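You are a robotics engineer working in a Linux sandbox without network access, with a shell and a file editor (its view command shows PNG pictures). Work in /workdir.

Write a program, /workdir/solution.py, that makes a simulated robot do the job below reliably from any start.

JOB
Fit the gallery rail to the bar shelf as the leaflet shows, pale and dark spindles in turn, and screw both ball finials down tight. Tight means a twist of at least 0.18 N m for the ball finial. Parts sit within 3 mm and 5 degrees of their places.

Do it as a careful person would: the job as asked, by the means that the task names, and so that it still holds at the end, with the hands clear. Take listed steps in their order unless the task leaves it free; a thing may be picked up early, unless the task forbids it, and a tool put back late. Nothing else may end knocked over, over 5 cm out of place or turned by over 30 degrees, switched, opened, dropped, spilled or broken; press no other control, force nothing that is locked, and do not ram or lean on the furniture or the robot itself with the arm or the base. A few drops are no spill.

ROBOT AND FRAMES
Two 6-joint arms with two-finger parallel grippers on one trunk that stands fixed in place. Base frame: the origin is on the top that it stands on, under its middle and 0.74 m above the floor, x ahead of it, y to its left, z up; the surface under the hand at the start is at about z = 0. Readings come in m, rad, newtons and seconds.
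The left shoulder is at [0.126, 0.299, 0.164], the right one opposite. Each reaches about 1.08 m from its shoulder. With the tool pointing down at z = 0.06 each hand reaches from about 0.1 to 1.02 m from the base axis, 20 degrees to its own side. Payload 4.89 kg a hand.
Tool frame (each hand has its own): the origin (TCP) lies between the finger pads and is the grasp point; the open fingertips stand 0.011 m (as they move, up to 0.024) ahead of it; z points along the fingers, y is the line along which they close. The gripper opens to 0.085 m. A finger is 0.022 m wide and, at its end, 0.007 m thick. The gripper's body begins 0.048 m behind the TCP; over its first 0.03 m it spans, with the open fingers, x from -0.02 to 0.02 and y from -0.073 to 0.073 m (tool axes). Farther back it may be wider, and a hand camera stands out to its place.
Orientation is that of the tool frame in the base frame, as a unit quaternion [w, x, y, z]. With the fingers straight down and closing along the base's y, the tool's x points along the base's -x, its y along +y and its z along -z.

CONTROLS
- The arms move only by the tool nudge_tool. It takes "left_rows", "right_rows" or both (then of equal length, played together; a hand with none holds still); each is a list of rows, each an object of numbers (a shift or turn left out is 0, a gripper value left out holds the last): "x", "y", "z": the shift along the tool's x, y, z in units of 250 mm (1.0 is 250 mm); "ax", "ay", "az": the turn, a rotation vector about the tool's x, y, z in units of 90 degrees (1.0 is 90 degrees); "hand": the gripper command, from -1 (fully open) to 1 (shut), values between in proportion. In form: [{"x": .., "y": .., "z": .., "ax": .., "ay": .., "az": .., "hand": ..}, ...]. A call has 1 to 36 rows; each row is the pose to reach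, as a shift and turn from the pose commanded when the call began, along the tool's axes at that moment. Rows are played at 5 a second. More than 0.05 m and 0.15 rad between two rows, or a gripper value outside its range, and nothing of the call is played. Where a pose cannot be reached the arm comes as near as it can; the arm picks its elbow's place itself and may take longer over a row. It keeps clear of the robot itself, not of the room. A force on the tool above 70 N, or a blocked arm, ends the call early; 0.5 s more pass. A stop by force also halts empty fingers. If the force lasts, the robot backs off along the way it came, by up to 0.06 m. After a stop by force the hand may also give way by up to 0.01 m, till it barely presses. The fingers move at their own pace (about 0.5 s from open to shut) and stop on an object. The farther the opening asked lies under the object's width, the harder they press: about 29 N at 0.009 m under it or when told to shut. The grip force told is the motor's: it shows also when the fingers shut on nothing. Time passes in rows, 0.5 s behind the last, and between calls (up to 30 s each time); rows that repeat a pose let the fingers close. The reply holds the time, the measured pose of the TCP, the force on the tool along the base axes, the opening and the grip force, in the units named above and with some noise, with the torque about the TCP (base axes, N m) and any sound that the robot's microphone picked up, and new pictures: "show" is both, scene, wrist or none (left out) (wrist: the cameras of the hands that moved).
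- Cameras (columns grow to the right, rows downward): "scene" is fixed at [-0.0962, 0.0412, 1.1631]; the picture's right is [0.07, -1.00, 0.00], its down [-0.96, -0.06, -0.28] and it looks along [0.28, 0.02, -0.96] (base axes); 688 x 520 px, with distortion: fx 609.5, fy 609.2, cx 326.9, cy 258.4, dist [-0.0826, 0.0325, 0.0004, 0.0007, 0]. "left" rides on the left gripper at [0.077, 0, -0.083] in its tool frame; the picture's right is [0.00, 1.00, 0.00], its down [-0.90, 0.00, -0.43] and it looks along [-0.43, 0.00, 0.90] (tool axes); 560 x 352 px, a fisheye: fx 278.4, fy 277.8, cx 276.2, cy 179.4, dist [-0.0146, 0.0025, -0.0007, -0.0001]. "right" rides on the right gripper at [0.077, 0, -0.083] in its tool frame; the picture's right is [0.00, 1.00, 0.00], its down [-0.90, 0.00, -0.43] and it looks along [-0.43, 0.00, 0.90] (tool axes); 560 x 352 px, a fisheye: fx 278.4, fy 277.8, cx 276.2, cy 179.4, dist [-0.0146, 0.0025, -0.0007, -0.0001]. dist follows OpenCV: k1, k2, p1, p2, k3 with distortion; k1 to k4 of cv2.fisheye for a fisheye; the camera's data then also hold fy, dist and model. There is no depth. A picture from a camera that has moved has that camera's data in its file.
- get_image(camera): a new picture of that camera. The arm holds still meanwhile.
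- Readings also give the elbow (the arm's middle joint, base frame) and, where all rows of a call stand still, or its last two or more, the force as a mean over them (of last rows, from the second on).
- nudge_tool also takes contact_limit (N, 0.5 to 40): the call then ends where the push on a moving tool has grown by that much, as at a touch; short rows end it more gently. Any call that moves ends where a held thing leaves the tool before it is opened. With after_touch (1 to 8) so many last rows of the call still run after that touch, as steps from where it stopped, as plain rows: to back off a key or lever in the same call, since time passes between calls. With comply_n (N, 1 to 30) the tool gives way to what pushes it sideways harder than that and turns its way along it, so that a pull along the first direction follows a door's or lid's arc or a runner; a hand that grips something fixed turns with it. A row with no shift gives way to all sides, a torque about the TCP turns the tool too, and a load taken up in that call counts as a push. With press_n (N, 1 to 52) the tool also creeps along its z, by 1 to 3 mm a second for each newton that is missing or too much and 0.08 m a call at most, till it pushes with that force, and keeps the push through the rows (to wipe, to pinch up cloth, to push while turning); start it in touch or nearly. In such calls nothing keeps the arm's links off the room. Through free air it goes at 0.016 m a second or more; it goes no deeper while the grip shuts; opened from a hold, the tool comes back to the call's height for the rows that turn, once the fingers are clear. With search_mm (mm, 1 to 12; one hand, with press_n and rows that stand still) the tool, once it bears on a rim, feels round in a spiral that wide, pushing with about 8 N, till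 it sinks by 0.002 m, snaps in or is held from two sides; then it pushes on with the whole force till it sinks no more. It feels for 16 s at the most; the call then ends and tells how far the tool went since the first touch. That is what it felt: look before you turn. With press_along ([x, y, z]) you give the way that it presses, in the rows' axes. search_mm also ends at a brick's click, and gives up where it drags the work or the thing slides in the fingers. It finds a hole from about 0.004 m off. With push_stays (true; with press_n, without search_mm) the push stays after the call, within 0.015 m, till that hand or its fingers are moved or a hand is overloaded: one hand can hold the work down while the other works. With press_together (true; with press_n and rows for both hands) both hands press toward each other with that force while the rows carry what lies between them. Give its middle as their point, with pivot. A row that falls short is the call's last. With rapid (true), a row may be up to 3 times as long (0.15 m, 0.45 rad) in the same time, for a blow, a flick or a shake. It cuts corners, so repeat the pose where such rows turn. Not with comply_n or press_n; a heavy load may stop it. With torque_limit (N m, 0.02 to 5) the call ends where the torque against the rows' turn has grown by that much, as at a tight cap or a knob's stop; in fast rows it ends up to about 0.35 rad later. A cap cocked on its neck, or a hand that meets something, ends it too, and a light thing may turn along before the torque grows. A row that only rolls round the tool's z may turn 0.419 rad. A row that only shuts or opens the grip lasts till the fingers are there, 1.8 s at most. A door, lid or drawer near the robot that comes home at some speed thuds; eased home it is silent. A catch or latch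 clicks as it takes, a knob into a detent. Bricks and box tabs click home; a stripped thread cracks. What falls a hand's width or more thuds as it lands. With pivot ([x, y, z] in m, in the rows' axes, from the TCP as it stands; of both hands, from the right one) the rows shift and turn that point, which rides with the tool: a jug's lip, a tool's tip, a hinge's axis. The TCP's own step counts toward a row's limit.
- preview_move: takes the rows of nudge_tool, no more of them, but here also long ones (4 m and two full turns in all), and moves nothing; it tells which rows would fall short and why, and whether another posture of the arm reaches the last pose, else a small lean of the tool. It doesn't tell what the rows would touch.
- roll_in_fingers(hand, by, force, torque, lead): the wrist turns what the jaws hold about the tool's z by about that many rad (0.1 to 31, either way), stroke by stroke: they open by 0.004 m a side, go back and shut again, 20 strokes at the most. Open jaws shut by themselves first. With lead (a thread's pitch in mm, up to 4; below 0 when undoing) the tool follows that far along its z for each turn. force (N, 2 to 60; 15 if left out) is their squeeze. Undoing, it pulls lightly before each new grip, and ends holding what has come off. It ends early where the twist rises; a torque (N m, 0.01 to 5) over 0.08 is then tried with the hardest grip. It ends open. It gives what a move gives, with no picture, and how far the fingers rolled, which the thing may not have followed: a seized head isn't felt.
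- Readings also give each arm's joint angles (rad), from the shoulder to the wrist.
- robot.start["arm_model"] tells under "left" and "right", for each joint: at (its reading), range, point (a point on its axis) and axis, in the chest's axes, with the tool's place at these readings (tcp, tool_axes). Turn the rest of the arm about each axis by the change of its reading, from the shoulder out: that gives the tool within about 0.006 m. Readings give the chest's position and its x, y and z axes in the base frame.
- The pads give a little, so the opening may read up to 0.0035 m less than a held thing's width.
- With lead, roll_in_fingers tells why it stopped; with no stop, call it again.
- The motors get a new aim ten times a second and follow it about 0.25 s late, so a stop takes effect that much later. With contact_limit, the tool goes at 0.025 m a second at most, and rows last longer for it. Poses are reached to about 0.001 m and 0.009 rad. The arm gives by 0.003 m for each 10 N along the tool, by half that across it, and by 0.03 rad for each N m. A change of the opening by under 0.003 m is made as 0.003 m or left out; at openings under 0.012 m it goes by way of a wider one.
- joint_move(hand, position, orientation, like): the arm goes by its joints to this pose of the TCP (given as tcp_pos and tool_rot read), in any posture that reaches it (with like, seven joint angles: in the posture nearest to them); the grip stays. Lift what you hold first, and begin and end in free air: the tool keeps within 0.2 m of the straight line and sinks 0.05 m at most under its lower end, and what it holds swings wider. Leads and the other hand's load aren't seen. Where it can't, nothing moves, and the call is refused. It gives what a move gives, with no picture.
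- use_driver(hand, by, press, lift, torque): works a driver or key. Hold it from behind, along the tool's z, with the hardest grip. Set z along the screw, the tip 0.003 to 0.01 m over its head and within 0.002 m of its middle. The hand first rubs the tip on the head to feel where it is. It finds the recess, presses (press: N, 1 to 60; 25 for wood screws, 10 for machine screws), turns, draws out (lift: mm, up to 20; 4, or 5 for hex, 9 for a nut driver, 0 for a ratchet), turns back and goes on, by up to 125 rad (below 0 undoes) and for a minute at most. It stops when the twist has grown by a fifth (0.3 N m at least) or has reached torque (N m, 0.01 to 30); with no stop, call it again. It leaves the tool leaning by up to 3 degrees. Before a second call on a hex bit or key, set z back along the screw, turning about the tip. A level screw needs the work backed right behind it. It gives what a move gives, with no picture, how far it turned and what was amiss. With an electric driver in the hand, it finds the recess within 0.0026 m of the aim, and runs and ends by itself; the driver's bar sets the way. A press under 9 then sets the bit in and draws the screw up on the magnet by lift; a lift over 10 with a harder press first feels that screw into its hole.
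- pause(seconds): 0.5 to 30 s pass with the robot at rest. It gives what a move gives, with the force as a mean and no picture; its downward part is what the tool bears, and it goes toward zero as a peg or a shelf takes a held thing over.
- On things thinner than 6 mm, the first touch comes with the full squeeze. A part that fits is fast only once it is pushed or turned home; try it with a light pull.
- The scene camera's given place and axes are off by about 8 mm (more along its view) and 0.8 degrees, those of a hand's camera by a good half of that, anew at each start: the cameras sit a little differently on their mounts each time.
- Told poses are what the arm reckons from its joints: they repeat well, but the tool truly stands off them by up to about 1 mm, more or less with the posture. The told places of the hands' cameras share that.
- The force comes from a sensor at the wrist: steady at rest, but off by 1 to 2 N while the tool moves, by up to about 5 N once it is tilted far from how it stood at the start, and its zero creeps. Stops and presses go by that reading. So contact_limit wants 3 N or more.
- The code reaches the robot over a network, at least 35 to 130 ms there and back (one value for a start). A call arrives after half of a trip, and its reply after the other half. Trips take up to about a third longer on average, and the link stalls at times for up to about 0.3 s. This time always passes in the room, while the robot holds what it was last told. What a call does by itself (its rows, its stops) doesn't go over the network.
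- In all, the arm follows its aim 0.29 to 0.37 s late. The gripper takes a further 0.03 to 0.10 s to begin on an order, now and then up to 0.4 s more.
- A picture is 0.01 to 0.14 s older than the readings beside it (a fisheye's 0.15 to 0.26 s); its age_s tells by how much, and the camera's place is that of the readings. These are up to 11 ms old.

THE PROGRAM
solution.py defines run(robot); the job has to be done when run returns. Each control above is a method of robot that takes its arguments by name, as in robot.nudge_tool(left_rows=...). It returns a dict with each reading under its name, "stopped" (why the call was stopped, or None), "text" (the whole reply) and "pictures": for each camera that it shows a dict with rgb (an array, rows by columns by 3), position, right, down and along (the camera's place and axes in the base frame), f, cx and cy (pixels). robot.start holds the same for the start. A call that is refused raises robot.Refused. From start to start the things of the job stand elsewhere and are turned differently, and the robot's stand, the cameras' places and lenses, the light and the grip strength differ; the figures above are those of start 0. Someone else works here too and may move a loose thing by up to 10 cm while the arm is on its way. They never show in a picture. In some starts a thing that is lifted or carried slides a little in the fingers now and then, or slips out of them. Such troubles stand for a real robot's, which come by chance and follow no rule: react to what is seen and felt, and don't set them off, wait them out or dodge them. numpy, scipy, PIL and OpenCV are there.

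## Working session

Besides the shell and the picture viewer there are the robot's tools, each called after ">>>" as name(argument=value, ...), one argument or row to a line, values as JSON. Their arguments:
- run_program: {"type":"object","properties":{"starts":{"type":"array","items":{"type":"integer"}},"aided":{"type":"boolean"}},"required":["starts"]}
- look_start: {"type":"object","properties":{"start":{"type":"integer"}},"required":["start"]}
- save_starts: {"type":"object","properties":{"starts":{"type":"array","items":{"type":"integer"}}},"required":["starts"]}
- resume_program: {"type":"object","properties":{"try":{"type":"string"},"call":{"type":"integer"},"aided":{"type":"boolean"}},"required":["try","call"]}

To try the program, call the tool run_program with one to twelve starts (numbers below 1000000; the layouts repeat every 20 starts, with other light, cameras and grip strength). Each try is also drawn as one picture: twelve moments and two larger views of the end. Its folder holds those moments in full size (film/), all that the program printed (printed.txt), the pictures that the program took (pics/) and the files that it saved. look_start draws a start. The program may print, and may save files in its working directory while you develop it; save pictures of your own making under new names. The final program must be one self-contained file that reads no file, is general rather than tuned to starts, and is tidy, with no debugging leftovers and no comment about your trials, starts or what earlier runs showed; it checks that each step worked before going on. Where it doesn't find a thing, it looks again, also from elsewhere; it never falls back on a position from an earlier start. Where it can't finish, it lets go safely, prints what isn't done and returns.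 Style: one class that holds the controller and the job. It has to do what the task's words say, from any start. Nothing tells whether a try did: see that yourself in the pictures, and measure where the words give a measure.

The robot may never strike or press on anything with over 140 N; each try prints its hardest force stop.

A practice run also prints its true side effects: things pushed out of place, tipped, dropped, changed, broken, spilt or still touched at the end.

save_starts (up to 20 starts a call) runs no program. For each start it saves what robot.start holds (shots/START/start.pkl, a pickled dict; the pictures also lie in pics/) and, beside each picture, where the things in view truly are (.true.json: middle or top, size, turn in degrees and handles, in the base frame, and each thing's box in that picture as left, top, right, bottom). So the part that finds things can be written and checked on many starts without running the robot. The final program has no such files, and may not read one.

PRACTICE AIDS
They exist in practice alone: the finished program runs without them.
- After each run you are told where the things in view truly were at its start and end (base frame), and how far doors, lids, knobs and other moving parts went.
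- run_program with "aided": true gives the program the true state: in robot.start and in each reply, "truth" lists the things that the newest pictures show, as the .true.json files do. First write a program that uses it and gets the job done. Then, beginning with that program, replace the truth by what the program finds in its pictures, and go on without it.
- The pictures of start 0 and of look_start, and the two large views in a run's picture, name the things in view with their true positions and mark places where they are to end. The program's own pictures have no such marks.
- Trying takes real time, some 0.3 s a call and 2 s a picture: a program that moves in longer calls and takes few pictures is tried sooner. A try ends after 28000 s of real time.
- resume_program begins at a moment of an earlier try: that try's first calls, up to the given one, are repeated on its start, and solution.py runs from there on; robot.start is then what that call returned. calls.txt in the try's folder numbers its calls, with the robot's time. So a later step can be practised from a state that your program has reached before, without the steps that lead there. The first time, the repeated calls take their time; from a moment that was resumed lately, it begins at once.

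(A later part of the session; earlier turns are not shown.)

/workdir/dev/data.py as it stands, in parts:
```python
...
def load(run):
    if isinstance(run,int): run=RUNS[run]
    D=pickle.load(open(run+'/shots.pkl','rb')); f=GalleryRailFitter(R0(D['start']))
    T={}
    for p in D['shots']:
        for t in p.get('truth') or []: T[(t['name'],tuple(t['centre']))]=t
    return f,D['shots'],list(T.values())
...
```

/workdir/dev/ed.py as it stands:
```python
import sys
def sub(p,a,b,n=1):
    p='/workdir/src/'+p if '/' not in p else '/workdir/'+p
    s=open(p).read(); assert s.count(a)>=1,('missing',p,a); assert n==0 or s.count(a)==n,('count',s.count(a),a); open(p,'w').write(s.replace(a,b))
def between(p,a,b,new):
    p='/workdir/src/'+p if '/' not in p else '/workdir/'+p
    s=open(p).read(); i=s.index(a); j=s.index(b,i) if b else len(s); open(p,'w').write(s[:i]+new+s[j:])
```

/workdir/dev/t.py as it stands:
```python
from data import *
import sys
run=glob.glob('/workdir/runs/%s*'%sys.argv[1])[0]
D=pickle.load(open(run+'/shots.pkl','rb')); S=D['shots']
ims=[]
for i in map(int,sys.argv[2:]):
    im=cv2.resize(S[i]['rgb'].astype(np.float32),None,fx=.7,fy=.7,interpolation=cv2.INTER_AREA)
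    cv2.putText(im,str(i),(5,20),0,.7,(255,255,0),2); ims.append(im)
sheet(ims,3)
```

>>> run_program(
  starts=[0,1,2,3,4,5,6,7],
  aided=true,
)

```text
start 0: the program ran to its end; ended at 1834 s after 882 calls; force stops 0; side effects: none; picture: runs/023_start0/film.png
truly, at the start (base frame, m): bar shelf middle [0.251, 0.053, 0.06], turned -94.0 degrees; pale spindle middle [0.19, 0.49, 0.053], turned -90.0 degrees; dark spindle middle [0.25, 0.49, 0.053], turned -90.0 degrees; pale spindle middle [0.19, 0.44, 0.053], turned -90.0 degrees; dark spindle middle [0.25, 0.44, 0.053], turned -90.0 degrees; pale spindle middle [0.19, 0.39, 0.053], turned -90.0 degrees; dark spindle middle [0.25, 0.39, 0.053], turned -90.0 degrees; pale spindle middle [0.19, 0.34, 0.053], turned -90.0 degrees; end post middle [0.212, -0.265, 0.039], turned 110.0 degrees; end post middle [0.248, -0.212, 0.039], turned -115.0 degrees; hand rail middle [0.387, 0.366, 0.017], turned -100.0 degrees; ball finial middle [0.18, -0.155, 0.022], turned 64.0 degrees; ball finial middle [0.139, -0.274, 0.017], turned -156.0 degrees; gallery rail leaflet middle [0.507, -0.291, 0.133], turned -87.0 degrees; rail rest middle [0.348, 0.372, 0.007], turned -82.0 degrees; spindle block middle [0.22, 0.415, 0.011], turned -90.0 degrees
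truly, at the end (base frame, m): bar shelf middle [0.251, 0.053, 0.06], turned -94.0 degrees; pale spindle middle [0.206, 0.182, 0.066], turned -93.0 degrees; dark spindle middle [0.202, 0.141, 0.066], turned 44.0 degrees; pale spindle middle [0.2, 0.098, 0.066], turned -15.0 degrees; dark spindle middle [0.197, 0.057, 0.066], turned 85.0 degrees; pale spindle middle [0.193, 0.015, 0.066], turned -15.0 degrees; dark spindle middle [0.191, -0.027, 0.066], turned -131.0 degrees; pale spindle middle [0.188, -0.069, 0.066], turned -75.0 degrees; end post middle [0.208, 0.224, 0.064], turned 34.0 degrees; end post middle [0.184, -0.111, 0.064], turned -85.0 degrees; hand rail middle [0.387, 0.366, 0.017], turned -100.0 degrees; ball finial middle [0.18, -0.155, 0.022], turned 64.0 degrees; ball finial middle [0.139, -0.274, 0.017], turned -156.0 degrees
Stopped: the hand rail was not where it had been. Not done: hand rail, ball finial, ball finial.

start 1: the program ran to its end; ended at 1434 s after 478 calls; force stops 0; side effects: none; picture: runs/023_start1/film.png
truly, at the start (base frame, m): bar shelf middle [0.221, 0.035, 0.06], turned -91.0 degrees; pale spindle middle [0.24, 0.44, 0.053], turned -90.0 degrees; dark spindle middle [0.3, 0.44, 0.053], turned -90.0 degrees; pale spindle middle [0.24, 0.39, 0.053], turned -90.0 degrees; dark spindle middle [0.3, 0.39, 0.053], turned -90.0 degrees; pale spindle middle [0.24, 0.34, 0.053], turned -90.0 degrees; dark spindle middle [0.3, 0.34, 0.053], turned -90.0 degrees; pale spindle middle [0.24, 0.29, 0.053], turned -90.0 degrees; end post middle [0.326, -0.253, 0.039], turned 171.0 degrees; end post middle [0.223, -0.191, 0.039], turned -77.0 degrees; hand rail middle [0.426, 0.419, 0.015], turned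 81.0 degrees; ball finial middle [0.276, -0.198, 0.022], turned -133.0 degrees; ball finial middle [0.266, -0.366, 0.013], turned -108.0 degrees; rail rest middle [0.394, 0.368, 0.007], turned -88.0 degrees; gallery rail leaflet middle [0.566, -0.35, 0.133], turned -89.0 degrees; spindle block middle [0.27, 0.365, 0.011], turned -90.0 degrees
truly, at the end (base frame, m): bar shelf middle [0.218, 0.034, 0.06], turned -91.0 degrees; pale spindle middle [0.166, 0.161, 0.066], turned -30.0 degrees; dark spindle middle [0.165, 0.119, 0.066], turned 147.0 degrees; pale spindle middle [0.164, 0.077, 0.066], turned -136.0 degrees; dark spindle middle [0.163, 0.035, 0.066], turned -75.0 degrees; pale spindle middle [0.162, -0.007, 0.066], turned 15.0 degrees; dark spindle middle [0.161, -0.049, 0.066], turned -75.0 degrees; pale spindle middle [0.16, -0.091, 0.066], turned 15.0 degrees; end post middle [0.167, 0.203, 0.064], turned -158.0 degrees; end post middle [0.158, -0.133, 0.064], turned -46.0 degrees; hand rail middle [0.163, 0.035, 0.101], turned -91.0 degrees; ball finial middle [0.167, 0.203, 0.125], turned -169.0 degrees; ball finial middle [0.159, -0.133, 0.125], turned -49.0 degrees; spindle block middle [0.27, 0.365, 0.011], turned -90.0 degrees; rail rest middle [0.394, 0.368, 0.007], turned -88.0 degrees

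start 2: the program ran to its end; ended at 1246 s after 644 calls; force stops 0; side effects: none; picture: runs/023_start2/film.png
truly, at the start (base frame, m): bar shelf middle [0.182, 0.046, 0.06], turned -93.0 degrees; pale spindle middle [0.209, 0.453, 0.053], turned -93.0 degrees; dark spindle middle [0.269, 0.449, 0.053], turned -93.0 degrees; pale spindle middle [0.206, 0.403, 0.053], turned -93.0 degrees; dark spindle middle [0.266, 0.399, 0.053], turned -93.0 degrees; pale spindle middle [0.203, 0.353, 0.053], turned -93.0 degrees; dark spindle middle [0.263, 0.349, 0.053], turned -93.0 degrees; pale spindle middle [0.2, 0.303, 0.053], turned -93.0 degrees; end post middle [0.317, -0.32, 0.011], turned -98.0 degrees; end post middle [0.147, -0.319, 0.03], turned -116.0 degrees; hand rail middle [0.354, 0.383, 0.021], turned -90.0 degrees; ball finial middle [0.147, -0.173, 0.013], turned 118.0 degrees; ball finial middle [0.243, -0.174, 0.017], turned 107.0 degrees; gallery rail leaflet middle [0.508, -0.335, 0.133], turned -94.0 degrees; rail rest middle [0.354, 0.383, 0.007], turned -90.0 degrees; net curtain middle [0.541, 0.629, 0.67], its own corners [[0.422, 0.64, 0.17], [0.641, 0.635, 0.163], [0.663, 0.631, 1.163], [0.44, 0.628, 1.17]], 1% lying open
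truly, at the end (base frame, m): bar shelf middle [0.182, 0.046, 0.06], turned -93.0 degrees; pale spindle middle [0.13, 0.091, 0.066], turned -3.0 degrees; dark spindle middle [0.269, 0.449, 0.053], turned -93.0 degrees; pale spindle middle [0.069, 0.011, 0.009], turned 175.0 degrees; dark spindle middle [0.266, 0.399, 0.053], turned -93.0 degrees; pale spindle middle [0.126, 0.007, 0.066], turned -94.0 degrees; dark spindle middle [0.263, 0.349, 0.053], turned -93.0 degrees; pale spindle middle [0.122, -0.077, 0.066], turned 101.0 degrees; end post middle [0.317, -0.32, 0.011], turned -98.0 degrees; end post middle [0.147, -0.319, 0.03], turned -116.0 degrees; hand rail middle [0.354, 0.383, 0.021], turned -90.0 degrees; ball finial middle [0.147, -0.173, 0.013], turned 118.0 degrees; ball finial middle [0.243, -0.174, 0.017], turned 107.0 degrees
Stopped: no loose pale spindle was found. Not done: pale spindle, dark spindle, dark spindle, dark spindle, end post, end post, hand rail, ball finial, ball finial.

start 3: the program ran to its end; ended at 1482 s after 493 calls; force stops 0; side effects: none; picture: runs/023_start3/film.png
truly, at the start (base frame, m): bar shelf middle [0.211, 0.082, 0.06], turned -94.0 degrees; pale spindle middle [0.19, 0.49, 0.053], turned -90.0 degrees; dark spindle middle [0.25, 0.49, 0.053], turned -90.0 degrees; pale spindle middle [0.19, 0.44, 0.053], turned -90.0 degrees; dark spindle middle [0.25, 0.44, 0.053], turned -90.0 degrees; pale spindle middle [0.19, 0.39, 0.053], turned -90.0 degrees; dark spindle middle [0.25, 0.39, 0.053], turned -90.0 degrees; pale spindle middle [0.19, 0.34, 0.053], turned -90.0 degrees; end post middle [0.23, -0.258, 0.039], turned 47.0 degrees; end post middle [0.228, -0.126, 0.036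], turned 63.0 degrees; hand rail middle [0.371, 0.391, 0.021], turned -96.0 degrees; ball finial middle [0.17, -0.266, 0.022], turned -159.0 degrees; ball finial middle [0.279, -0.319, 0.013], turned -88.0 degrees; spindle block middle [0.22, 0.415, 0.011], turned -90.0 degrees; rail rest middle [0.371, 0.391, 0.007], turned -96.0 degrees; gallery rail leaflet middle [0.509, -0.282, 0.133], turned -91.0 degrees
truly, at the end (base frame, m): bar shelf middle [0.208, 0.084, 0.06], turned -95.0 degrees; pale spindle middle [0.164, 0.214, 0.066], turned -91.0 degrees; dark spindle middle [0.16, 0.172, 0.066], turned -120.0 degrees; pale spindle middle [0.157, 0.13, 0.066], turned -15.0 degrees; dark spindle middle [0.153, 0.088, 0.066], turned -76.0 degrees; pale spindle middle [0.15, 0.047, 0.066], turned -15.0 degrees; dark spindle middle [0.146, 0.005, 0.066], turned -120.0 degrees; pale spindle middle [0.143, -0.037, 0.066], turned -75.0 degrees; end post middle [0.139, -0.078, 0.064], turned 109.0 degrees; end post middle [0.168, 0.256, 0.064], turned 68.0 degrees; hand rail middle [0.154, 0.089, 0.101], turned -95.0 degrees; ball finial middle [0.139, -0.079, 0.125], turned -156.0 degrees; ball finial middle [0.168, 0.256, 0.125], turned -10.0 degrees; spindle block middle [0.219, 0.415, 0.011], turned -90.0 degrees; rail rest middle [0.372, 0.391, 0.007], turned -96.0 degrees

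start 4: the program ran to its end; ended at 1474 s after 460 calls; force stops 0; side effects: none; picture: runs/023_start4/film.png
truly, at the start (base frame, m): bar shelf middle [0.168, 0.087, 0.06], turned -97.0 degrees; pale spindle middle [0.189, 0.492, 0.053], turned -88.0 degrees; dark spindle middle [0.249, 0.494, 0.053], turned -88.0 degrees; pale spindle middle [0.191, 0.442, 0.053], turned -88.0 degrees; dark spindle middle [0.251, 0.444, 0.053], turned -88.0 degrees; pale spindle middle [0.193, 0.392, 0.053], turned -88.0 degrees; dark spindle middle [0.253, 0.394, 0.053], turned -88.0 degrees; pale spindle middle [0.195, 0.342, 0.053], turned -88.0 degrees; end post middle [0.29, -0.29, 0.03], turned -153.0 degrees; end post middle [0.256, -0.19, 0.039], turned 26.0 degrees; hand rail middle [0.325, 0.378, 0.012], turned -88.0 degrees; ball finial middle [0.176, -0.211, 0.022], turned -95.0 degrees; ball finial middle [0.129, -0.237, 0.013], turned 161.0 degrees; gallery rail leaflet middle [0.505, -0.295, 0.133], turned -90.0 degrees; rail rest middle [0.369, 0.383, 0.007], turned -88.0 degrees; spindle block middle [0.222, 0.418, 0.011], turned -88.0 degrees
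truly, at the end (base frame, m): bar shelf middle [0.166, 0.086, 0.06], turned -97.0 degrees; pale spindle middle [0.127, 0.218, 0.066], turned -103.0 degrees; dark spindle middle [0.121, 0.176, 0.066], turned -133.0 degrees; pale spindle middle [0.116, 0.134, 0.066], turned -13.0 degrees; dark spindle middle [0.111, 0.093, 0.066], turned -90.0 degrees; pale spindle middle [0.106, 0.051, 0.066], turned -43.0 degrees; dark spindle middle [0.101, 0.009, 0.066], turned 167.0 degrees; pale spindle middle [0.096, -0.032, 0.066], turned -42.0 degrees; end post middle [0.132, 0.26, 0.064], turned 73.0 degrees; hand rail middle [0.112, 0.092, 0.101], turned 83.0 degrees; ball finial middle [0.091, -0.074, 0.125], turned 26.0 degrees; ball finial middle [0.132, 0.26, 0.125], turned -86.0 degrees

start 5: the program ran to its end; ended at 1943 s after 694 calls; force stops 0; side effects: none; picture: runs/023_start5/film.png
truly, at the start (base frame, m): bar shelf middle [0.188, 0.096, 0.06], turned -92.0 degrees; pale spindle middle [0.208, 0.503, 0.053], turned -95.0 degrees; dark spindle middle [0.268, 0.498, 0.053], turned -95.0 degrees; pale spindle middle [0.204, 0.453, 0.053], turned -95.0 degrees; dark spindle middle [0.263, 0.448, 0.053], turned -95.0 degrees; pale spindle middle [0.199, 0.403, 0.053], turned -95.0 degrees; dark spindle middle [0.259, 0.398, 0.053], turned -95.0 degrees; pale spindle middle [0.195, 0.353, 0.053], turned -95.0 degrees; end post middle [0.307, -0.118, 0.011], turned -24.0 degrees; end post middle [0.245, -0.322, 0.013], turned -169.0 degrees; hand rail middle [0.371, 0.475, 0.021], turned 79.0 degrees; ball finial middle [0.166, -0.168, 0.022], turned -67.0 degrees; ball finial middle [0.152, -0.288, 0.015], turned -114.0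 degrees; gallery rail leaflet middle [0.508, -0.274, 0.133], turned -93.0 degrees; rail rest middle [0.348, 0.388, 0.007], turned -91.0 degrees; spindle block middle [0.231, 0.425, 0.011], turned -95.0 degrees
truly, at the end (base frame, m): bar shelf middle [0.187, 0.098, 0.06], turned -94.0 degrees; pale spindle middle [0.135, 0.143, 0.066], turned -7.0 degrees; dark spindle middle [0.138, 0.185, 0.066], turned 75.0 degrees; pale spindle middle [0.13, 0.06, 0.066], turned -8.0 degrees; dark spindle middle [0.133, 0.101, 0.066], turned 31.0 degrees; pale spindle middle [0.124, -0.024, 0.066], turned 8.0 degrees; dark spindle middle [0.127, 0.018, 0.066], turned 53.0 degrees; pale spindle middle [0.141, 0.227, 0.066], turned -91.0 degrees; end post middle [0.121, -0.066, 0.064], turned -142.0 degrees; end post middle [0.144, 0.269, 0.064], turned -158.0 degrees; hand rail middle [0.133, 0.102, 0.101], turned -94.0 degrees; ball finial middle [0.121, -0.066, 0.125], turned 59.0 degrees; ball finial middle [0.144, 0.269, 0.125], turned -15.0 degrees; spindle block middle [0.231, 0.425, 0.011], turned -95.0 degrees; rail rest middle [0.348, 0.388, 0.007], turned -91.0 degrees

start 6: the program ran to its end; ended at 1814 s after 628 calls; force stops 0; side effects: none; picture: runs/023_start6/film.png
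truly, at the start (base frame, m): bar shelf middle [0.206, -0.01, 0.06], turned -84.0 degrees; pale spindle middle [0.2, 0.393, 0.053], turned -87.0 degrees; dark spindle middle [0.26, 0.396, 0.053], turned -87.0 degrees; pale spindle middle [0.203, 0.343, 0.053], turned -87.0 degrees; dark spindle middle [0.262, 0.346, 0.053], turned -87.0 degrees; pale spindle middle [0.205, 0.293, 0.053], turned -87.0 degrees; dark spindle middle [0.265, 0.296, 0.053], turned -87.0 degrees; pale spindle middle [0.208, 0.243, 0.053], turned -87.0 degrees; end post middle [0.25, -0.298, 0.039], turned -78.0 degrees; end post middle [0.227, -0.425, 0.012], turned 175.0 degrees; hand rail middle [0.371, 0.364, 0.021], turned 90.0 degrees; ball finial middle [0.164, -0.26, 0.022], turned 28.0 degrees; ball finial middle [0.217, -0.242, 0.022], turned 125.0 degrees; gallery rail leaflet middle [0.511, -0.275, 0.133], turned -87.0 degrees; rail rest middle [0.363, 0.298, 0.007], turned -86.0 degrees; spindle block middle [0.234, 0.32, 0.011], turned -87.0 degrees
truly, at the end (base frame, m): bar shelf middle [0.203, -0.009, 0.06], turned -84.0 degrees; pale spindle middle [0.135, 0.11, 0.066], turned -102.0 degrees; dark spindle middle [0.148, -0.015, 0.066], turned -101.0 degrees; pale spindle middle [0.144, 0.027, 0.066], turned 4.0 degrees; dark spindle middle [0.157, -0.099, 0.066], turned 17.0 degrees; pale spindle middle [0.152, -0.057, 0.066], turned -117.0 degrees; dark spindle middle [0.14, 0.068, 0.066], turned -33.0 degrees; pale spindle middle [0.161, -0.14, 0.066], turned 123.0 degrees; end post middle [0.165, -0.183, 0.064], turned -19.0 degrees; end post middle [0.131, 0.152, 0.064], turned -24.0 degrees; hand rail middle [0.149, -0.015, 0.101], turned 96.0 degrees; ball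 finial middle [0.131, 0.152, 0.125], turned 33.0 degrees; ball finial middle [0.165, -0.182, 0.125], turned 137.0 degrees; spindle block middle [0.234, 0.315, 0.011], turned -87.0 degrees; rail rest middle [0.353, 0.299, 0.007], turned -82.0 degrees

start 7: the program ran to its end; ended at 1643 s after 579 calls; force stops 0; side effects: none; picture: runs/023_start7/film.png
truly, at the start (base frame, m): bar shelf middle [0.165, 0.094, 0.06], turned 95.0 degrees; pale spindle middle [0.209, 0.503, 0.053], turned -93.0 degrees; dark spindle middle [0.269, 0.5, 0.053], turned -93.0 degrees; pale spindle middle [0.206, 0.453, 0.053], turned -93.0 degrees; dark spindle middle [0.266, 0.45, 0.053], turned -93.0 degrees; pale spindle middle [0.204, 0.403, 0.053], turned -93.0 degrees; dark spindle middle [0.264, 0.4, 0.053], turned -93.0 degrees; pale spindle middle [0.201, 0.353, 0.053], turned -93.0 degrees; end post middle [0.318, -0.155, 0.011], turned -92.0 degrees; end post middle [0.256, -0.219, 0.039], turned 54.0 degrees; hand rail middle [0.394, 0.392, 0.012], turned -88.0 degrees; ball finial middle [0.175, -0.191, 0.022], turned -47.0 degrees; ball finial middle [0.145, -0.284, 0.013], turned 85.0 degrees; gallery rail leaflet middle [0.508, -0.276, 0.133], turned -93.0 degrees; rail rest middle [0.344, 0.322, 0.007], turned -92.0 degrees; net curtain middle [0.541, 0.679, 0.67], its own corners [[0.422, 0.69, 0.17], [0.641, 0.685, 0.163], [0.663, 0.681, 1.163], [0.44, 0.678, 1.17]], 1% lying open
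truly, at the end (base frame, m): bar shelf middle [0.165, 0.096, 0.06], turned 95.0 degrees; pale spindle middle [0.209, 0.226, 0.066], turned -78.0 degrees; dark spindle middle [0.213, 0.184, 0.066], turned 102.0 degrees; pale spindle middle [0.216, 0.142, 0.066], turned -3.0 degrees; dark spindle middle [0.22, 0.1, 0.066], turned 133.0 degrees; pale spindle middle [0.223, 0.059, 0.066], turned -18.0 degrees; dark spindle middle [0.227, 0.017, 0.066], turned -138.0 degrees; pale spindle middle [0.231, -0.025, 0.066], turned 131.0 degrees; end post middle [0.206, 0.268, 0.064], turned -178.0 degrees; end post middle [0.234, -0.067, 0.064], turned 75.0 degrees; hand rail middle [0.219, 0.101, 0.101], turned 95.0 degrees; ball finial middle [0.234, -0.067, 0.125], turned 45.0 degrees; ball finial middle [0.205, 0.268, 0.125], turned 104.0 degrees; rail rest middle [0.344, 0.322, 0.007], turned -92.0 degrees; spindle block middle [0.235, 0.426, 0.011], turned -93.0 degrees
```

```bash
cd /workdir && cat > dev/sum.sh <<'E'
#!/bin/bash
# sum.sh RUN -> setbacks per start
cd /workdir
for d in $(ls -d runs/$1_* | sort -t t -k3 -n); do echo "== ${d#runs/} $(grep ' END ' $d/log.txt | cut -c1-140)"; grep "SETBACK\|Traceback\|Error\|NOTE\|NOT ARR" $d/log.txt | sed 's/ #[0-9]*\]/]/; s/\(NOT ARRIVED [a-z]*\).*/\1/; s/^\[\([0-9]*\) [0-9]*\]/\1/' | cut -c1-${2:-120} | awk '{k=$0; sub(/^[0-9]* /,"",k); if(!(k in n)){o[++m]=k; f[k]=$1} n[k]++} END{for(i=1;i<=m;i++) print "  " f[o[i]], o[i], (n[o[i]]>1 ? "x" n[o[i]] : "")}'; done
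E
chmod +x dev/sum.sh; dev/sum.sh 023; grep -h "TWIST\|TRY" runs/023_start1/log.txt runs/023_start3/log.txt runs/023_start7/log.txt | cut -c1-260
```

```text
== 023_start0 [882 1834 #343] END [('p', 2, True), ('h', 15, False), ('b', 0, False), ('b', 0, False)]
  119 NOTE right hand out of reach, approached as far as the arm can: row 12 (row 12: the arm would meet the robot's body 
  119 NOT ARRIVED right x2
  124 NOTE right hand out of reach, approached as far as the arm can: row 15 (row 15: the arm would meet the robot's body 
  133 SETBACK the pale spindle was not where it had been 
  335 SETBACK the hand rail was not where it had been x14
== 023_start1 [419 1278 #114] END [('b', 3, np.True_), ('b', 3, np.True_)]
== 023_start2 [644 1246 #272] END [('p', 2, True), ('p', 15, False), ('d', 0, False), ('d', 0, False), ('d', 0, False), ('e', 0, False), ('e', 0, False), 
  176 SETBACK no loose pale spindle was found x14
== 023_start3 [434 1304 #122] END [('e', 2, True), ('b', 3, np.True_), ('b', 3, np.True_)]
== 023_start4 [460 1474 #133] END [('d', 2, True), ('h', 2, True), ('b', 3, np.True_), ('b', 4, np.True_)]
  182 SETBACK the dark spindle was not where it had been 
== 023_start5 [635 1759 #183] END [('p', 2, True), ('d', 2, True), ('e', 3, True), ('e', 4, True), ('b', 3, np.True_), ('b', 4, np.True_)]
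  229 SETBACK the dark spindle was not where it had been 
  338 NOTE right hand out of reach, approached as far as the arm can: row 10 (row 10: the arm would meet the robot's body 
  339 SETBACK the fingers stopped 14 mm short of the end post 
  435 NOTE heard: thud 
  435 SETBACK the right arm was stopped on its way: stopped in row 8 (right hand): the held thing left the tool; the comma 
== 023_start6 [569 1613 #172] END [('e', 3, True), ('h', 7, True), ('b', 3, np.True_), ('b', 4, np.True_)]
  346 SETBACK the hand rail has been moved 
  381 SETBACK the fingers did not close on the hand rail x2
  395 NOTE right hand out of reach, approached as far as the arm can: row 9 (row 9: joint 3 at its end (1 is at the shoul 
  408 SETBACK the hand rail was not where it had been 
  420 SETBACK the fingers stopped 7 mm short of the hand rail x2
  515 SETBACK the fingers stopped 20 mm short of the ball finial 
== 023_start7 [520 1475 #154] END [('d', 2, True), ('e', 3, True), ('h', 2, True), ('b', 3, np.True_), ('b', 3, np.True_)]
  180 SETBACK the dark spindle was not where it had been 
  309 SETBACK the part slipped from the fingers 
[444 1317 #115] TWIST -1 [-0.23, -0.15, -0.18, -0.14, -0.08, -0.03, -0.03, -0.02, -0.04, -0.02, -0.04, 0.0, 0.01, 0.0, 0.0, 0.0, -0.01, -0.01, 0.05, 0.04]
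[472 1364 #116] TWIST 1 [0.17, 0.17, 0.2, 0.27, 0.28, 0.38, 0.39, 0.35, 0.33, 0.37, 0.44, 0.45, 0.43, 0.46, 0.4, 0.36, 0.46, 0.33, 0.39, 0.37]
[473 1378 #116] TRY 0.35 ['fingers rolled: 0.611', 'strokes: 2', 'stopped: the twist at the wrist rose to the torque asked for']
[474 1391 #116] TRY 0.45 ['fingers rolled: 0.0', 'strokes: 2', 'stopped: the twist at the wrist rose to the torque asked for']
[475 1408 #116] TRY 0.6 ['fingers rolled: 2.007', 'strokes: 2']
[476 1432 #116] TRY 0.8 ['fingers rolled: 2.007', 'strokes: 2']
[459 1342 #123] TWIST -1 [-0.19, -0.26, -0.31, -0.29, -0.31, -0.22, -0.22, -0.23, -0.21, -0.12, -0.16, -0.14, -0.01, -0.06, 0.01, -0.06, -0.03, -0.05, -0.07, -0.06]
[487 1388 #124] TWIST 1 [0.28, 0.27, 0.29, 0.21, 0.1, 0.19, 0.17, 0.16, 0.21, 0.15, 0.19, 0.17, 0.14, 0.17, 0.22, 0.12, 0.18, 0.16, 0.21, 0.25]
[488 1411 #124] TRY 0.35 ['fingers rolled: 0.89', 'strokes: 3', 'stopped: the twist at the wrist rose to the torque asked for']
[489 1438 #124] TRY 0.45 ['fingers rolled: 2.007', 'strokes: 3']
[490 1462 #124] TRY 0.6 ['fingers rolled: 2.007', 'strokes: 3']
[491 1479 #124] TRY 0.8 ['fingers rolled: 2.007', 'strokes: 2']
[545 1511 #155] TWIST -1 [-0.08, -0.17, -0.2, -0.21, -0.28, -0.14, -0.18, -0.18, -0.19, -0.13, -0.12, -0.13, -0.08, -0.08, -0.06, -0.06, -0.05, -0.04, -0.04, -0.05]
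[573 1555 #156] TWIST 1 [0.18, 0.14, 0.17, 0.1, 0.12, 0.18, 0.12, 0.16, 0.2, 0.19, 0.15, 0.21, 0.23, 0.23, 0.2, 0.22, 0.19, 0.18, 0.17, 0.17]
[574 1580 #156] TRY 0.35 ['head pan, tilt: [0.094, 1.124]', 'fingers rolled: 2.007', 'strokes: 3']
[575 1597 #156] TRY 0.45 ['head pan, tilt: [0.094, 1.124]', 'fingers rolled: 2.007', 'strokes: 2']
[576 1620 #156] TRY 0.6 ['head pan, tilt: [0.094, 1.124]', 'fingers rolled: 2.007', 'strokes: 2']
[577 1641 #156] TRY 0.8 ['head pan, tilt: [0.094, 1.124]', 'fingers rolled: 2.007', 'strokes: 2']
```

```bash
cd /workdir
grep -A7 "STEP hand rail" runs/023_start0/log.txt | head -14 | cut -c1-130; grep "found hand rail" runs/023_start0/log.txt | head -1; echo; sed -n '/STEP pale spindle -0.126 1/,$p' runs/023_start2/log.txt | grep -v "seat pale" | head -34 | cut -c1-130; for r in 4 5 7; do echo "== $r"; grep -B7 "dark spindle was not" runs/023_start$r/log.txt | grep -v "seat \|shelf"| cut -c1-120; done
```

```text
[321 694 #90] STEP hand rail -0.0 1
[329 719 #93]   rejected hand rail [391.8 374.1  11.6] t123 m0.82 err[ 4.8  8.1 -5.4] tilt 3
[335 728 #96]   rejected hand rail [388.6 362.8   9. ] t119 m0.65 err[ 1.6 -3.2 -8. ] tilt 3
[335 728 #96] SETBACK the hand rail was not where it had been
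[335 728 #96] STEP hand rail -0.0 2
[342 741 #99]   found ball finial [ 180.6 -154.    23.4] t83 m0.78 err[0.6 1.  1.4] tilt 81
[355 768 #105]   found ball finial [ 182.6 -154.2   23.5] t70 m0.85 err[2.6 0.8 1.5] tilt 81
[355 768 #105]   found ball finial [ 141.4 -272.    18. ] t0 m0.87 err[2.4 2.  1. ] tilt 0
[364 786 #109]   found hand rail [387.7 364.3  17.3] t113 m0.79 err[ 0.7 -1.7  0.3] tilt 3
[370 799 #112]   rejected hand rail [390.1 371.   15.1] t121 m0.86 err[ 3.1  5.  -1.9] tilt 3
[377 813 #115]   rejected hand rail [388.5 362.8   9.6] t120 m0.66 err[ 1.5 -3.2 -7.4] tilt 3
[377 813 #115] SETBACK the hand rail was not where it had been
[377 813 #115] STEP hand rail -0.0 3
[384 826 #118]   found ball finial [ 180.9 -153.8   24.3] t85 m0.78 err[0.9 1.2 2.3] tilt 81
[42 94 #18]   found hand rail [387.5 364.7  17.7] t112 m0.80 err[ 0.5 -1.3  0.7] tilt 3

[142 299 #45] STEP pale spindle -0.126 1
[154 323 #51]   rejected dark spindle [624.4  61.5  40.7] t96 m0.41 err[ 361.4 -287.5  -12.3] tilt 0
[161 339 #54]   found end post [ 316.7 -317.9   16.3] t89 m0.88 err[-0.3  2.1  5.3] tilt 90
[161 339 #54]   found end post [ 147.5 -319.    32.2] t0 m0.90 err[0.5 0.  2.2] tilt 0
[161 339 #54]   found ball finial [ 242.8 -173.9   18. ] t0 m0.87 err[-0.2  0.1  1. ] tilt 0
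[161 339 #54]   found ball finial [ 148.  -173.1   14.1] t79 m0.86 err[ 1.  -0.1  1.1] tilt 81
[161 339 #54]   rejected dark spindle [ 198.8 -168.3    9.5] t77 m0.48 err[ -64.2 -517.3  -43.5] tilt 0
[161 339 #54]   rejected dark spindle [ 195.  -169.     9.5] t120 m0.41 err[ -68.  -518.   -43.5] tilt 0
[170 357 #58]   found hand rail [353.4 381.9  22.2] t0 m0.80 err[-0.6 -1.1  1.2] tilt 0
[170 357 #58]   found dark spindle [269.3 449.8  52.9] t0 m0.70 err[ 0.3  0.8 -0.1] tilt 0
[170 357 #58]   found dark spindle [266.2 400.3  50.9] t0 m0.74 err[ 0.2  1.3 -2.1] tilt 0
[170 357 #58]   found dark spindle [262.8 349.5  50.8] t0 m0.75 err[-0.2  0.5 -2.2] tilt 0
[176 366 #61] SETBACK no loose pale spindle was found
[176 366 #61] STEP pale spindle -0.126 2
[190 393 #67]   found end post [ 316.6 -318.3   16.3] t89 m0.87 err[-0.4  1.7  5.3] tilt 90
[190 393 #67]   found end post [ 147.1 -319.4   32. ] t0 m0.90 err[ 0.1 -0.4  2. ] tilt 0
[190 393 #67]   found ball finial [ 147.8 -173.5   14. ] t79 m0.86 err[ 0.8 -0.5  1. ] tilt 81
[190 393 #67]   found ball finial [ 242.7 -174.4   17.5] t0 m0.86 err[-0.3 -0.4  0.5] tilt 0
[199 410 #71]   found hand rail [353.4 381.9  22.5] t0 m0.80 err[-0.6 -1.1  1.5] tilt 0
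[199 410 #71]   found dark spindle [262.8 349.6  51. ] t0 m0.76 err[-0.2  0.6 -2. ] tilt 0
[199 410 #71]   found dark spindle [269.3 449.6  53.7] t0 m0.68 err[0.3 0.6 0.7] tilt 0
[199 410 #71]   found dark spindle [266.3 400.2  50.9] t0 m0.73 err[ 0.3  1.2 -2.1] tilt 0
[211 431 #77] SETBACK no loose pale spindle was found
[211 431 #77] STEP pale spindle -0.126 3
[219 447 #80]   found end post [ 316.7 -318.7   15.3] t89 m0.88 err[-0.3  1.3  4.3] tilt 90
[219 447 #80]   found end post [ 147.3 -318.9   32.4] t0 m0.90 err[0.3 0.1 2.4] tilt 0
[219 447 #80]   found ball finial [ 147.8 -173.3   13.9] t79 m0.86 err[ 0.8 -0.3  0.9] tilt 81
[219 447 #80]   found ball finial [ 242.7 -174.2   17.8] t0 m0.86 err[-0.3 -0.2  0.8] tilt 0
[228 464 #84]   found hand rail [353.7 381.9  22.1] t0 m0.80 err[-0.3 -1.1  1.1] tilt 0
[228 464 #84]   found dark spindle [266.3 400.4  51.2] t0 m0.72 err[ 0.3  1.4 -1.8] tilt 0
[228 464 #84]   found dark spindle [262.9 349.6  50.8] t0 m0.76 err[-0.1  0.6 -2.2] tilt 0
[228 464 #84]   found dark spindle [269.5 449.4  53.6] t0 m0.71 err[0.5 0.4 0.6] tilt 0
[247 500 #93]   found end post [ 316.5 -318.2   16.2] t90 m0.87 err[-0.5  1.8  5.2] tilt 90
[247 500 #93]   found end post [ 147.1 -319.2   31.9] t0 m0.90 err[ 0.1 -0.2  1.9] tilt 0
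== 4
[169 373 #48] STEP dark spindle -0.0 1
[182 402 #54]   found hand rail [325.1 378.1  13.4] t90 m0.88 err[0.1 0.1 1.4] tilt 90
[182 402 #54]   found dark spindle [248.8 494.8  53.4] t0 m0.73 err[-0.2  0.8  0.4] tilt 0
[182 402 #54]   found dark spindle [250.8 444.9  52.2] t0 m0.73 err[-0.2  0.9 -0.8] tilt 0
[182 402 #54] SETBACK the dark spindle was not where it had been
== 5
[217 453 #60] STEP dark spindle -0.0 1
[229 478 #66]   rejected dark spindle [258.8 476.8  49.6] t109 m0.50 err[ 4.8 21.8 -4.4] tilt 18
[229 478 #66]   rejected dark spindle [259.3 483.9  48.5] t64 m0.45 err[ -2.7 -24.1  -5.5] tilt 18
[229 478 #66] SETBACK the dark spindle was not where it had been
== 7
[168 359 #48] STEP dark spindle 0.0 1
[180 384 #54]   rejected dark spindle [267.5 472.3  57.9] t120 m0.44 err[ 1.5 22.3  4.9] tilt 0
[180 384 #54]   rejected dark spindle [268.  477.   62.6] t61 m0.48 err[ -1.  -23.    9.6] tilt 0
[180 384 #54]   rejected dark spindle [215.4 324.2  -4.6] t90 m0.41 err[ -50.6 -125.8  -57.6] tilt 0
[180 384 #54] SETBACK the dark spindle was not where it had been
```

```bash
cd /workdir && sed -n '/STEP pale spindle 0.126 1/,/STEP pale spindle -0.126 1/p' runs/023_start2/log.txt | grep -v "shelf\|lined" | cut -c1-110 | sed -n '9,40p'; cd dev; python t.py 023_start0 90 91 92 109 110 111
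```

```text
[64 141 #24]   seat pale spindle 0.126 0.73 0
[64 141 #24] STEP pale spindle 0.042 1
[71 158 #27]   found pale spindle [203.4 353.1  52.6] t0 m0.91 err[ 0.4  0.1 -0.4] tilt 0
[71 158 #27] move right lean -0 open 32 cost 0.0/0.2 to seat [125.7   6.7  65.4] t0
[73 162 #28]   still 0.79
[75 167 #28]   gripped 0.0145 [-0.5  0.6  0.6] [ 1.4 -0.4 -1.9]
[80 176 #29]   sank [11.6 -0.5 10.2] [-0.1 -0.1  0.6]
[82 179 #29]   hop [-0.1  0.3] [0.2 0.3 6.9] [-0.3  0.   0.1]
[83 181 #29]   sank [0.1 0.4 0.1] [-0.7 -1.5  6.5]
[87 188 #30]   seat pale spindle 0.126 0.75 0
[87 188 #30]   seat pale spindle 0.042 0.64 0
[87 188 #30] STEP pale spindle -0.042 1
[93 203 #33]   found pale spindle [206.6 402.9  52.6] t0 m0.90 err[ 0.6  0.9 -0.4] tilt 0
[93 203 #33] move right lean -12 open 32 cost 0.2/0.4 to seat [129.3  90.9  65.4] t0
[95 210 #34]   still 0.8
[97 215 #34]   gripped 0.0145 [ 0.  -0.2  0. ] [-0.6 -0.3  0.1]
[104 226 #35]   sank [12.3 -0.9 27.3] [ 0.  -0.1  0.7]
[106 229 #35]   hop [ 0.1 -0.1] [0.3 0.  7. ] [0.1 0.  0.5]
[107 231 #35]   sank [0.4 0.6 2.3] [-0.4  0.4  0.4]
[111 236 #36]   seat pale spindle 0.126 0.8 0
[111 236 #36]   seat pale spindle 0.042 0.64 0
[111 236 #36]   seat pale spindle -0.042 0.01 0
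[118 250 #39]   closer 0.01
[118 250 #39] STEP pale spindle -0.042 2
[124 266 #42]   found pale spindle [209.4 452.7  52.8] t0 m0.91 err[ 0.4  0.7 -0.2] tilt 0
[124 266 #42] move right lean -12 open 32 cost 0.2/0.4 to seat [129.4  90.7  65.4] t0
[126 272 #43]   still 0.81
[128 276 #43]   gripped 0.0145 [ 0.  -0.3  0. ] [-0.9 -0.5  0. ]
[133 286 #44]   sank [11.8 -0.2 10.2] [0.1 0.5 1. ]
[137 292 #44]   hop [0.3 0.6] [0.  0.6 7.1] [-0.2  0.4  0. ]
[138 294 #44]   sank [ 0.1  0.7 -0.2] [-0.7 -0.8  5.7]
[142 299 #45]   seat pale spindle 0.126 0.8 0
```

View /workdir/v/a.png

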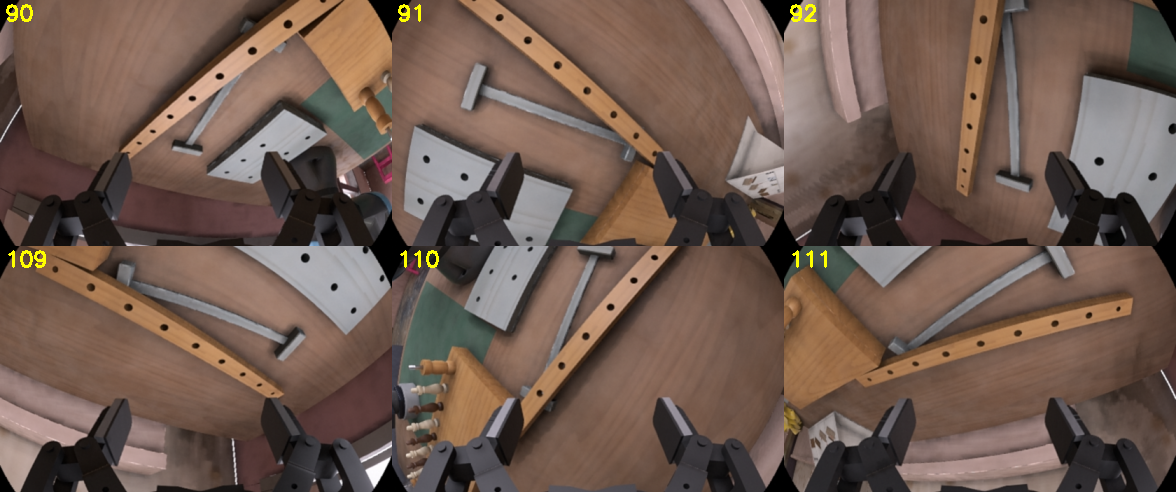

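```bash
cd /workdir && awk '$1>=98 && $1<=109' runs/023_start2/allcalls.txt | cut -c1-250; python - <<'E'
import pickle
S=pickle.load(open('runs/023_start2/shots.pkl','rb'))['shots']
for i in range(33,37): print(i,S[i]['call'],[(t['centre'],t['tilt']) for t in S[i]['truth'] if t['name']=='pale spindle'])
E
cd dev; python t.py 023_start2 34 35 36
```

```text
98 216.5 nudge_tool right 5 {} [206.2 402.2 139.1] [ 0.   0.  -0.5] [ 0.  1. -2.] 0.0145 [ 67.9  46.2  57.9 111.5  80.6 -51.6] None ['head pan, tilt: [0.098, 1.157]']
99 221.0 nudge_tool right 19 {} [129.7  91.5 132.5] [0.4 0.  0.2] [0. 4. 0.] 0.0145 [  63.9   12.5  106.8  109.3   83.3 -146.7] None ['head pan, tilt: [0.098, 1.157]']
100 221.0 get_image right 0 {} [129.7  91.5 132.5] [0.4 0.  0.2] [0. 4. 0.] 0.0145 [  63.9   12.5  106.8  109.3   83.3 -146.7] None []
101 222.3 nudge_tool right 3 {} [143.   89.6 124.9] [-0.2  0.3  0. ] [-4. -3.  1.] 0.0145 [  62.6   13.2  107.3  110.2   83.5 -148. ] None ['head pan, tilt: [0.098, 1.157]']
102 223.4 nudge_tool right 2 {} [141.4  91.5 125.1] [ 0.1  0.  -0.1] [0. 1. 1.] 0.0145 [  62.8   13.3  107.   110.2   83.5 -147.8] None ['head pan, tilt: [0.098, 1.157]']
103 224.5 nudge_tool right 2 {} [142.4  90.4 124.8] [ 0.2  0.2 -0.5] [-4.  3.  1.] 0.0145 [  62.6   13.2  107.2  110.2   83.5 -147.9] None ['head pan, tilt: [0.098, 1.157]']
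104 226.0 nudge_tool right 15 {'contact_limit': 3} [142.7  90.3 119.9] [ 0.  -0.1  0.7] [ 4. -1.  0.] 0.0145 [  62.6   13.6  107.6  111.    83.5 -147.9] stopped in row 5 (right hand): the force on the tool changed by as much as was asked; the command
105 227.2 nudge_tool right 3 {} [130.5  91.1 122.9] [ 0.2  0.1 -0.2] [0. 3. 0.] 0.0145 [  63.8   13.1  107.6  110.7   83.3 -146.7] None ['head pan, tilt: [0.098, 1.157]']
106 229.1 nudge_tool right 6 {} [130.7  91.2 116.9] [0.1 0.  0.5] [ 1. -1.  1.] 0.0145 [  63.8   13.6  108.1  111.6   83.3 -146.7] None ['head pan, tilt: [0.098, 1.157]']
107 231.0 nudge_tool right 6 {'contact_limit': 8} [130.7  91.7 112.2] [-0.4  0.4  0.4] [ 2. -4.  1.] 0.0145 [  63.9   14.   108.4  112.4   83.4 -146.7] stopped in row 6 (right hand): the force on the tool changed by as much as was asked; the commande
108 232.1 nudge_tool right 1 {} [130.7  91.7 112.1] [-0.1  0.1  0. ] [-2. -1.  1.] 0.0245 [  63.9   14.   108.4  112.4   83.4 -146.7] None ['head pan, tilt: [0.098, 1.157]']
109 233.8 nudge_tool right 5 {} [130.5  91.  162.3] [ 0.1  0.  -0.5] [-2.  4. -1.] 0.0245 [  63.8   10.5  104.4  105.    83.4 -146.7] None ['head pan, tilt: [0.098, 1.157]']
33 95 [([0.209, 0.452, 0.053], 0), ([0.206, 0.402, 0.053], 0), ([0.126, 0.007, 0.066], 0), ([0.122, -0.077, 0.066], 0)]
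34 100 [([0.132, 0.093, 0.088], 7), ([0.126, 0.007, 0.066], 0), ([0.122, -0.077, 0.066], 0)]
35 111 [([0.209, 0.452, 0.053], 0), ([0.069, 0.011, 0.009], 92), ([0.126, 0.007, 0.066], 0), ([0.122, -0.077, 0.066], 0)]
36 113 [([0.069, 0.011, 0.009], 92), ([0.126, 0.007, 0.066], 0), ([0.122, -0.077, 0.066], 0)]
```

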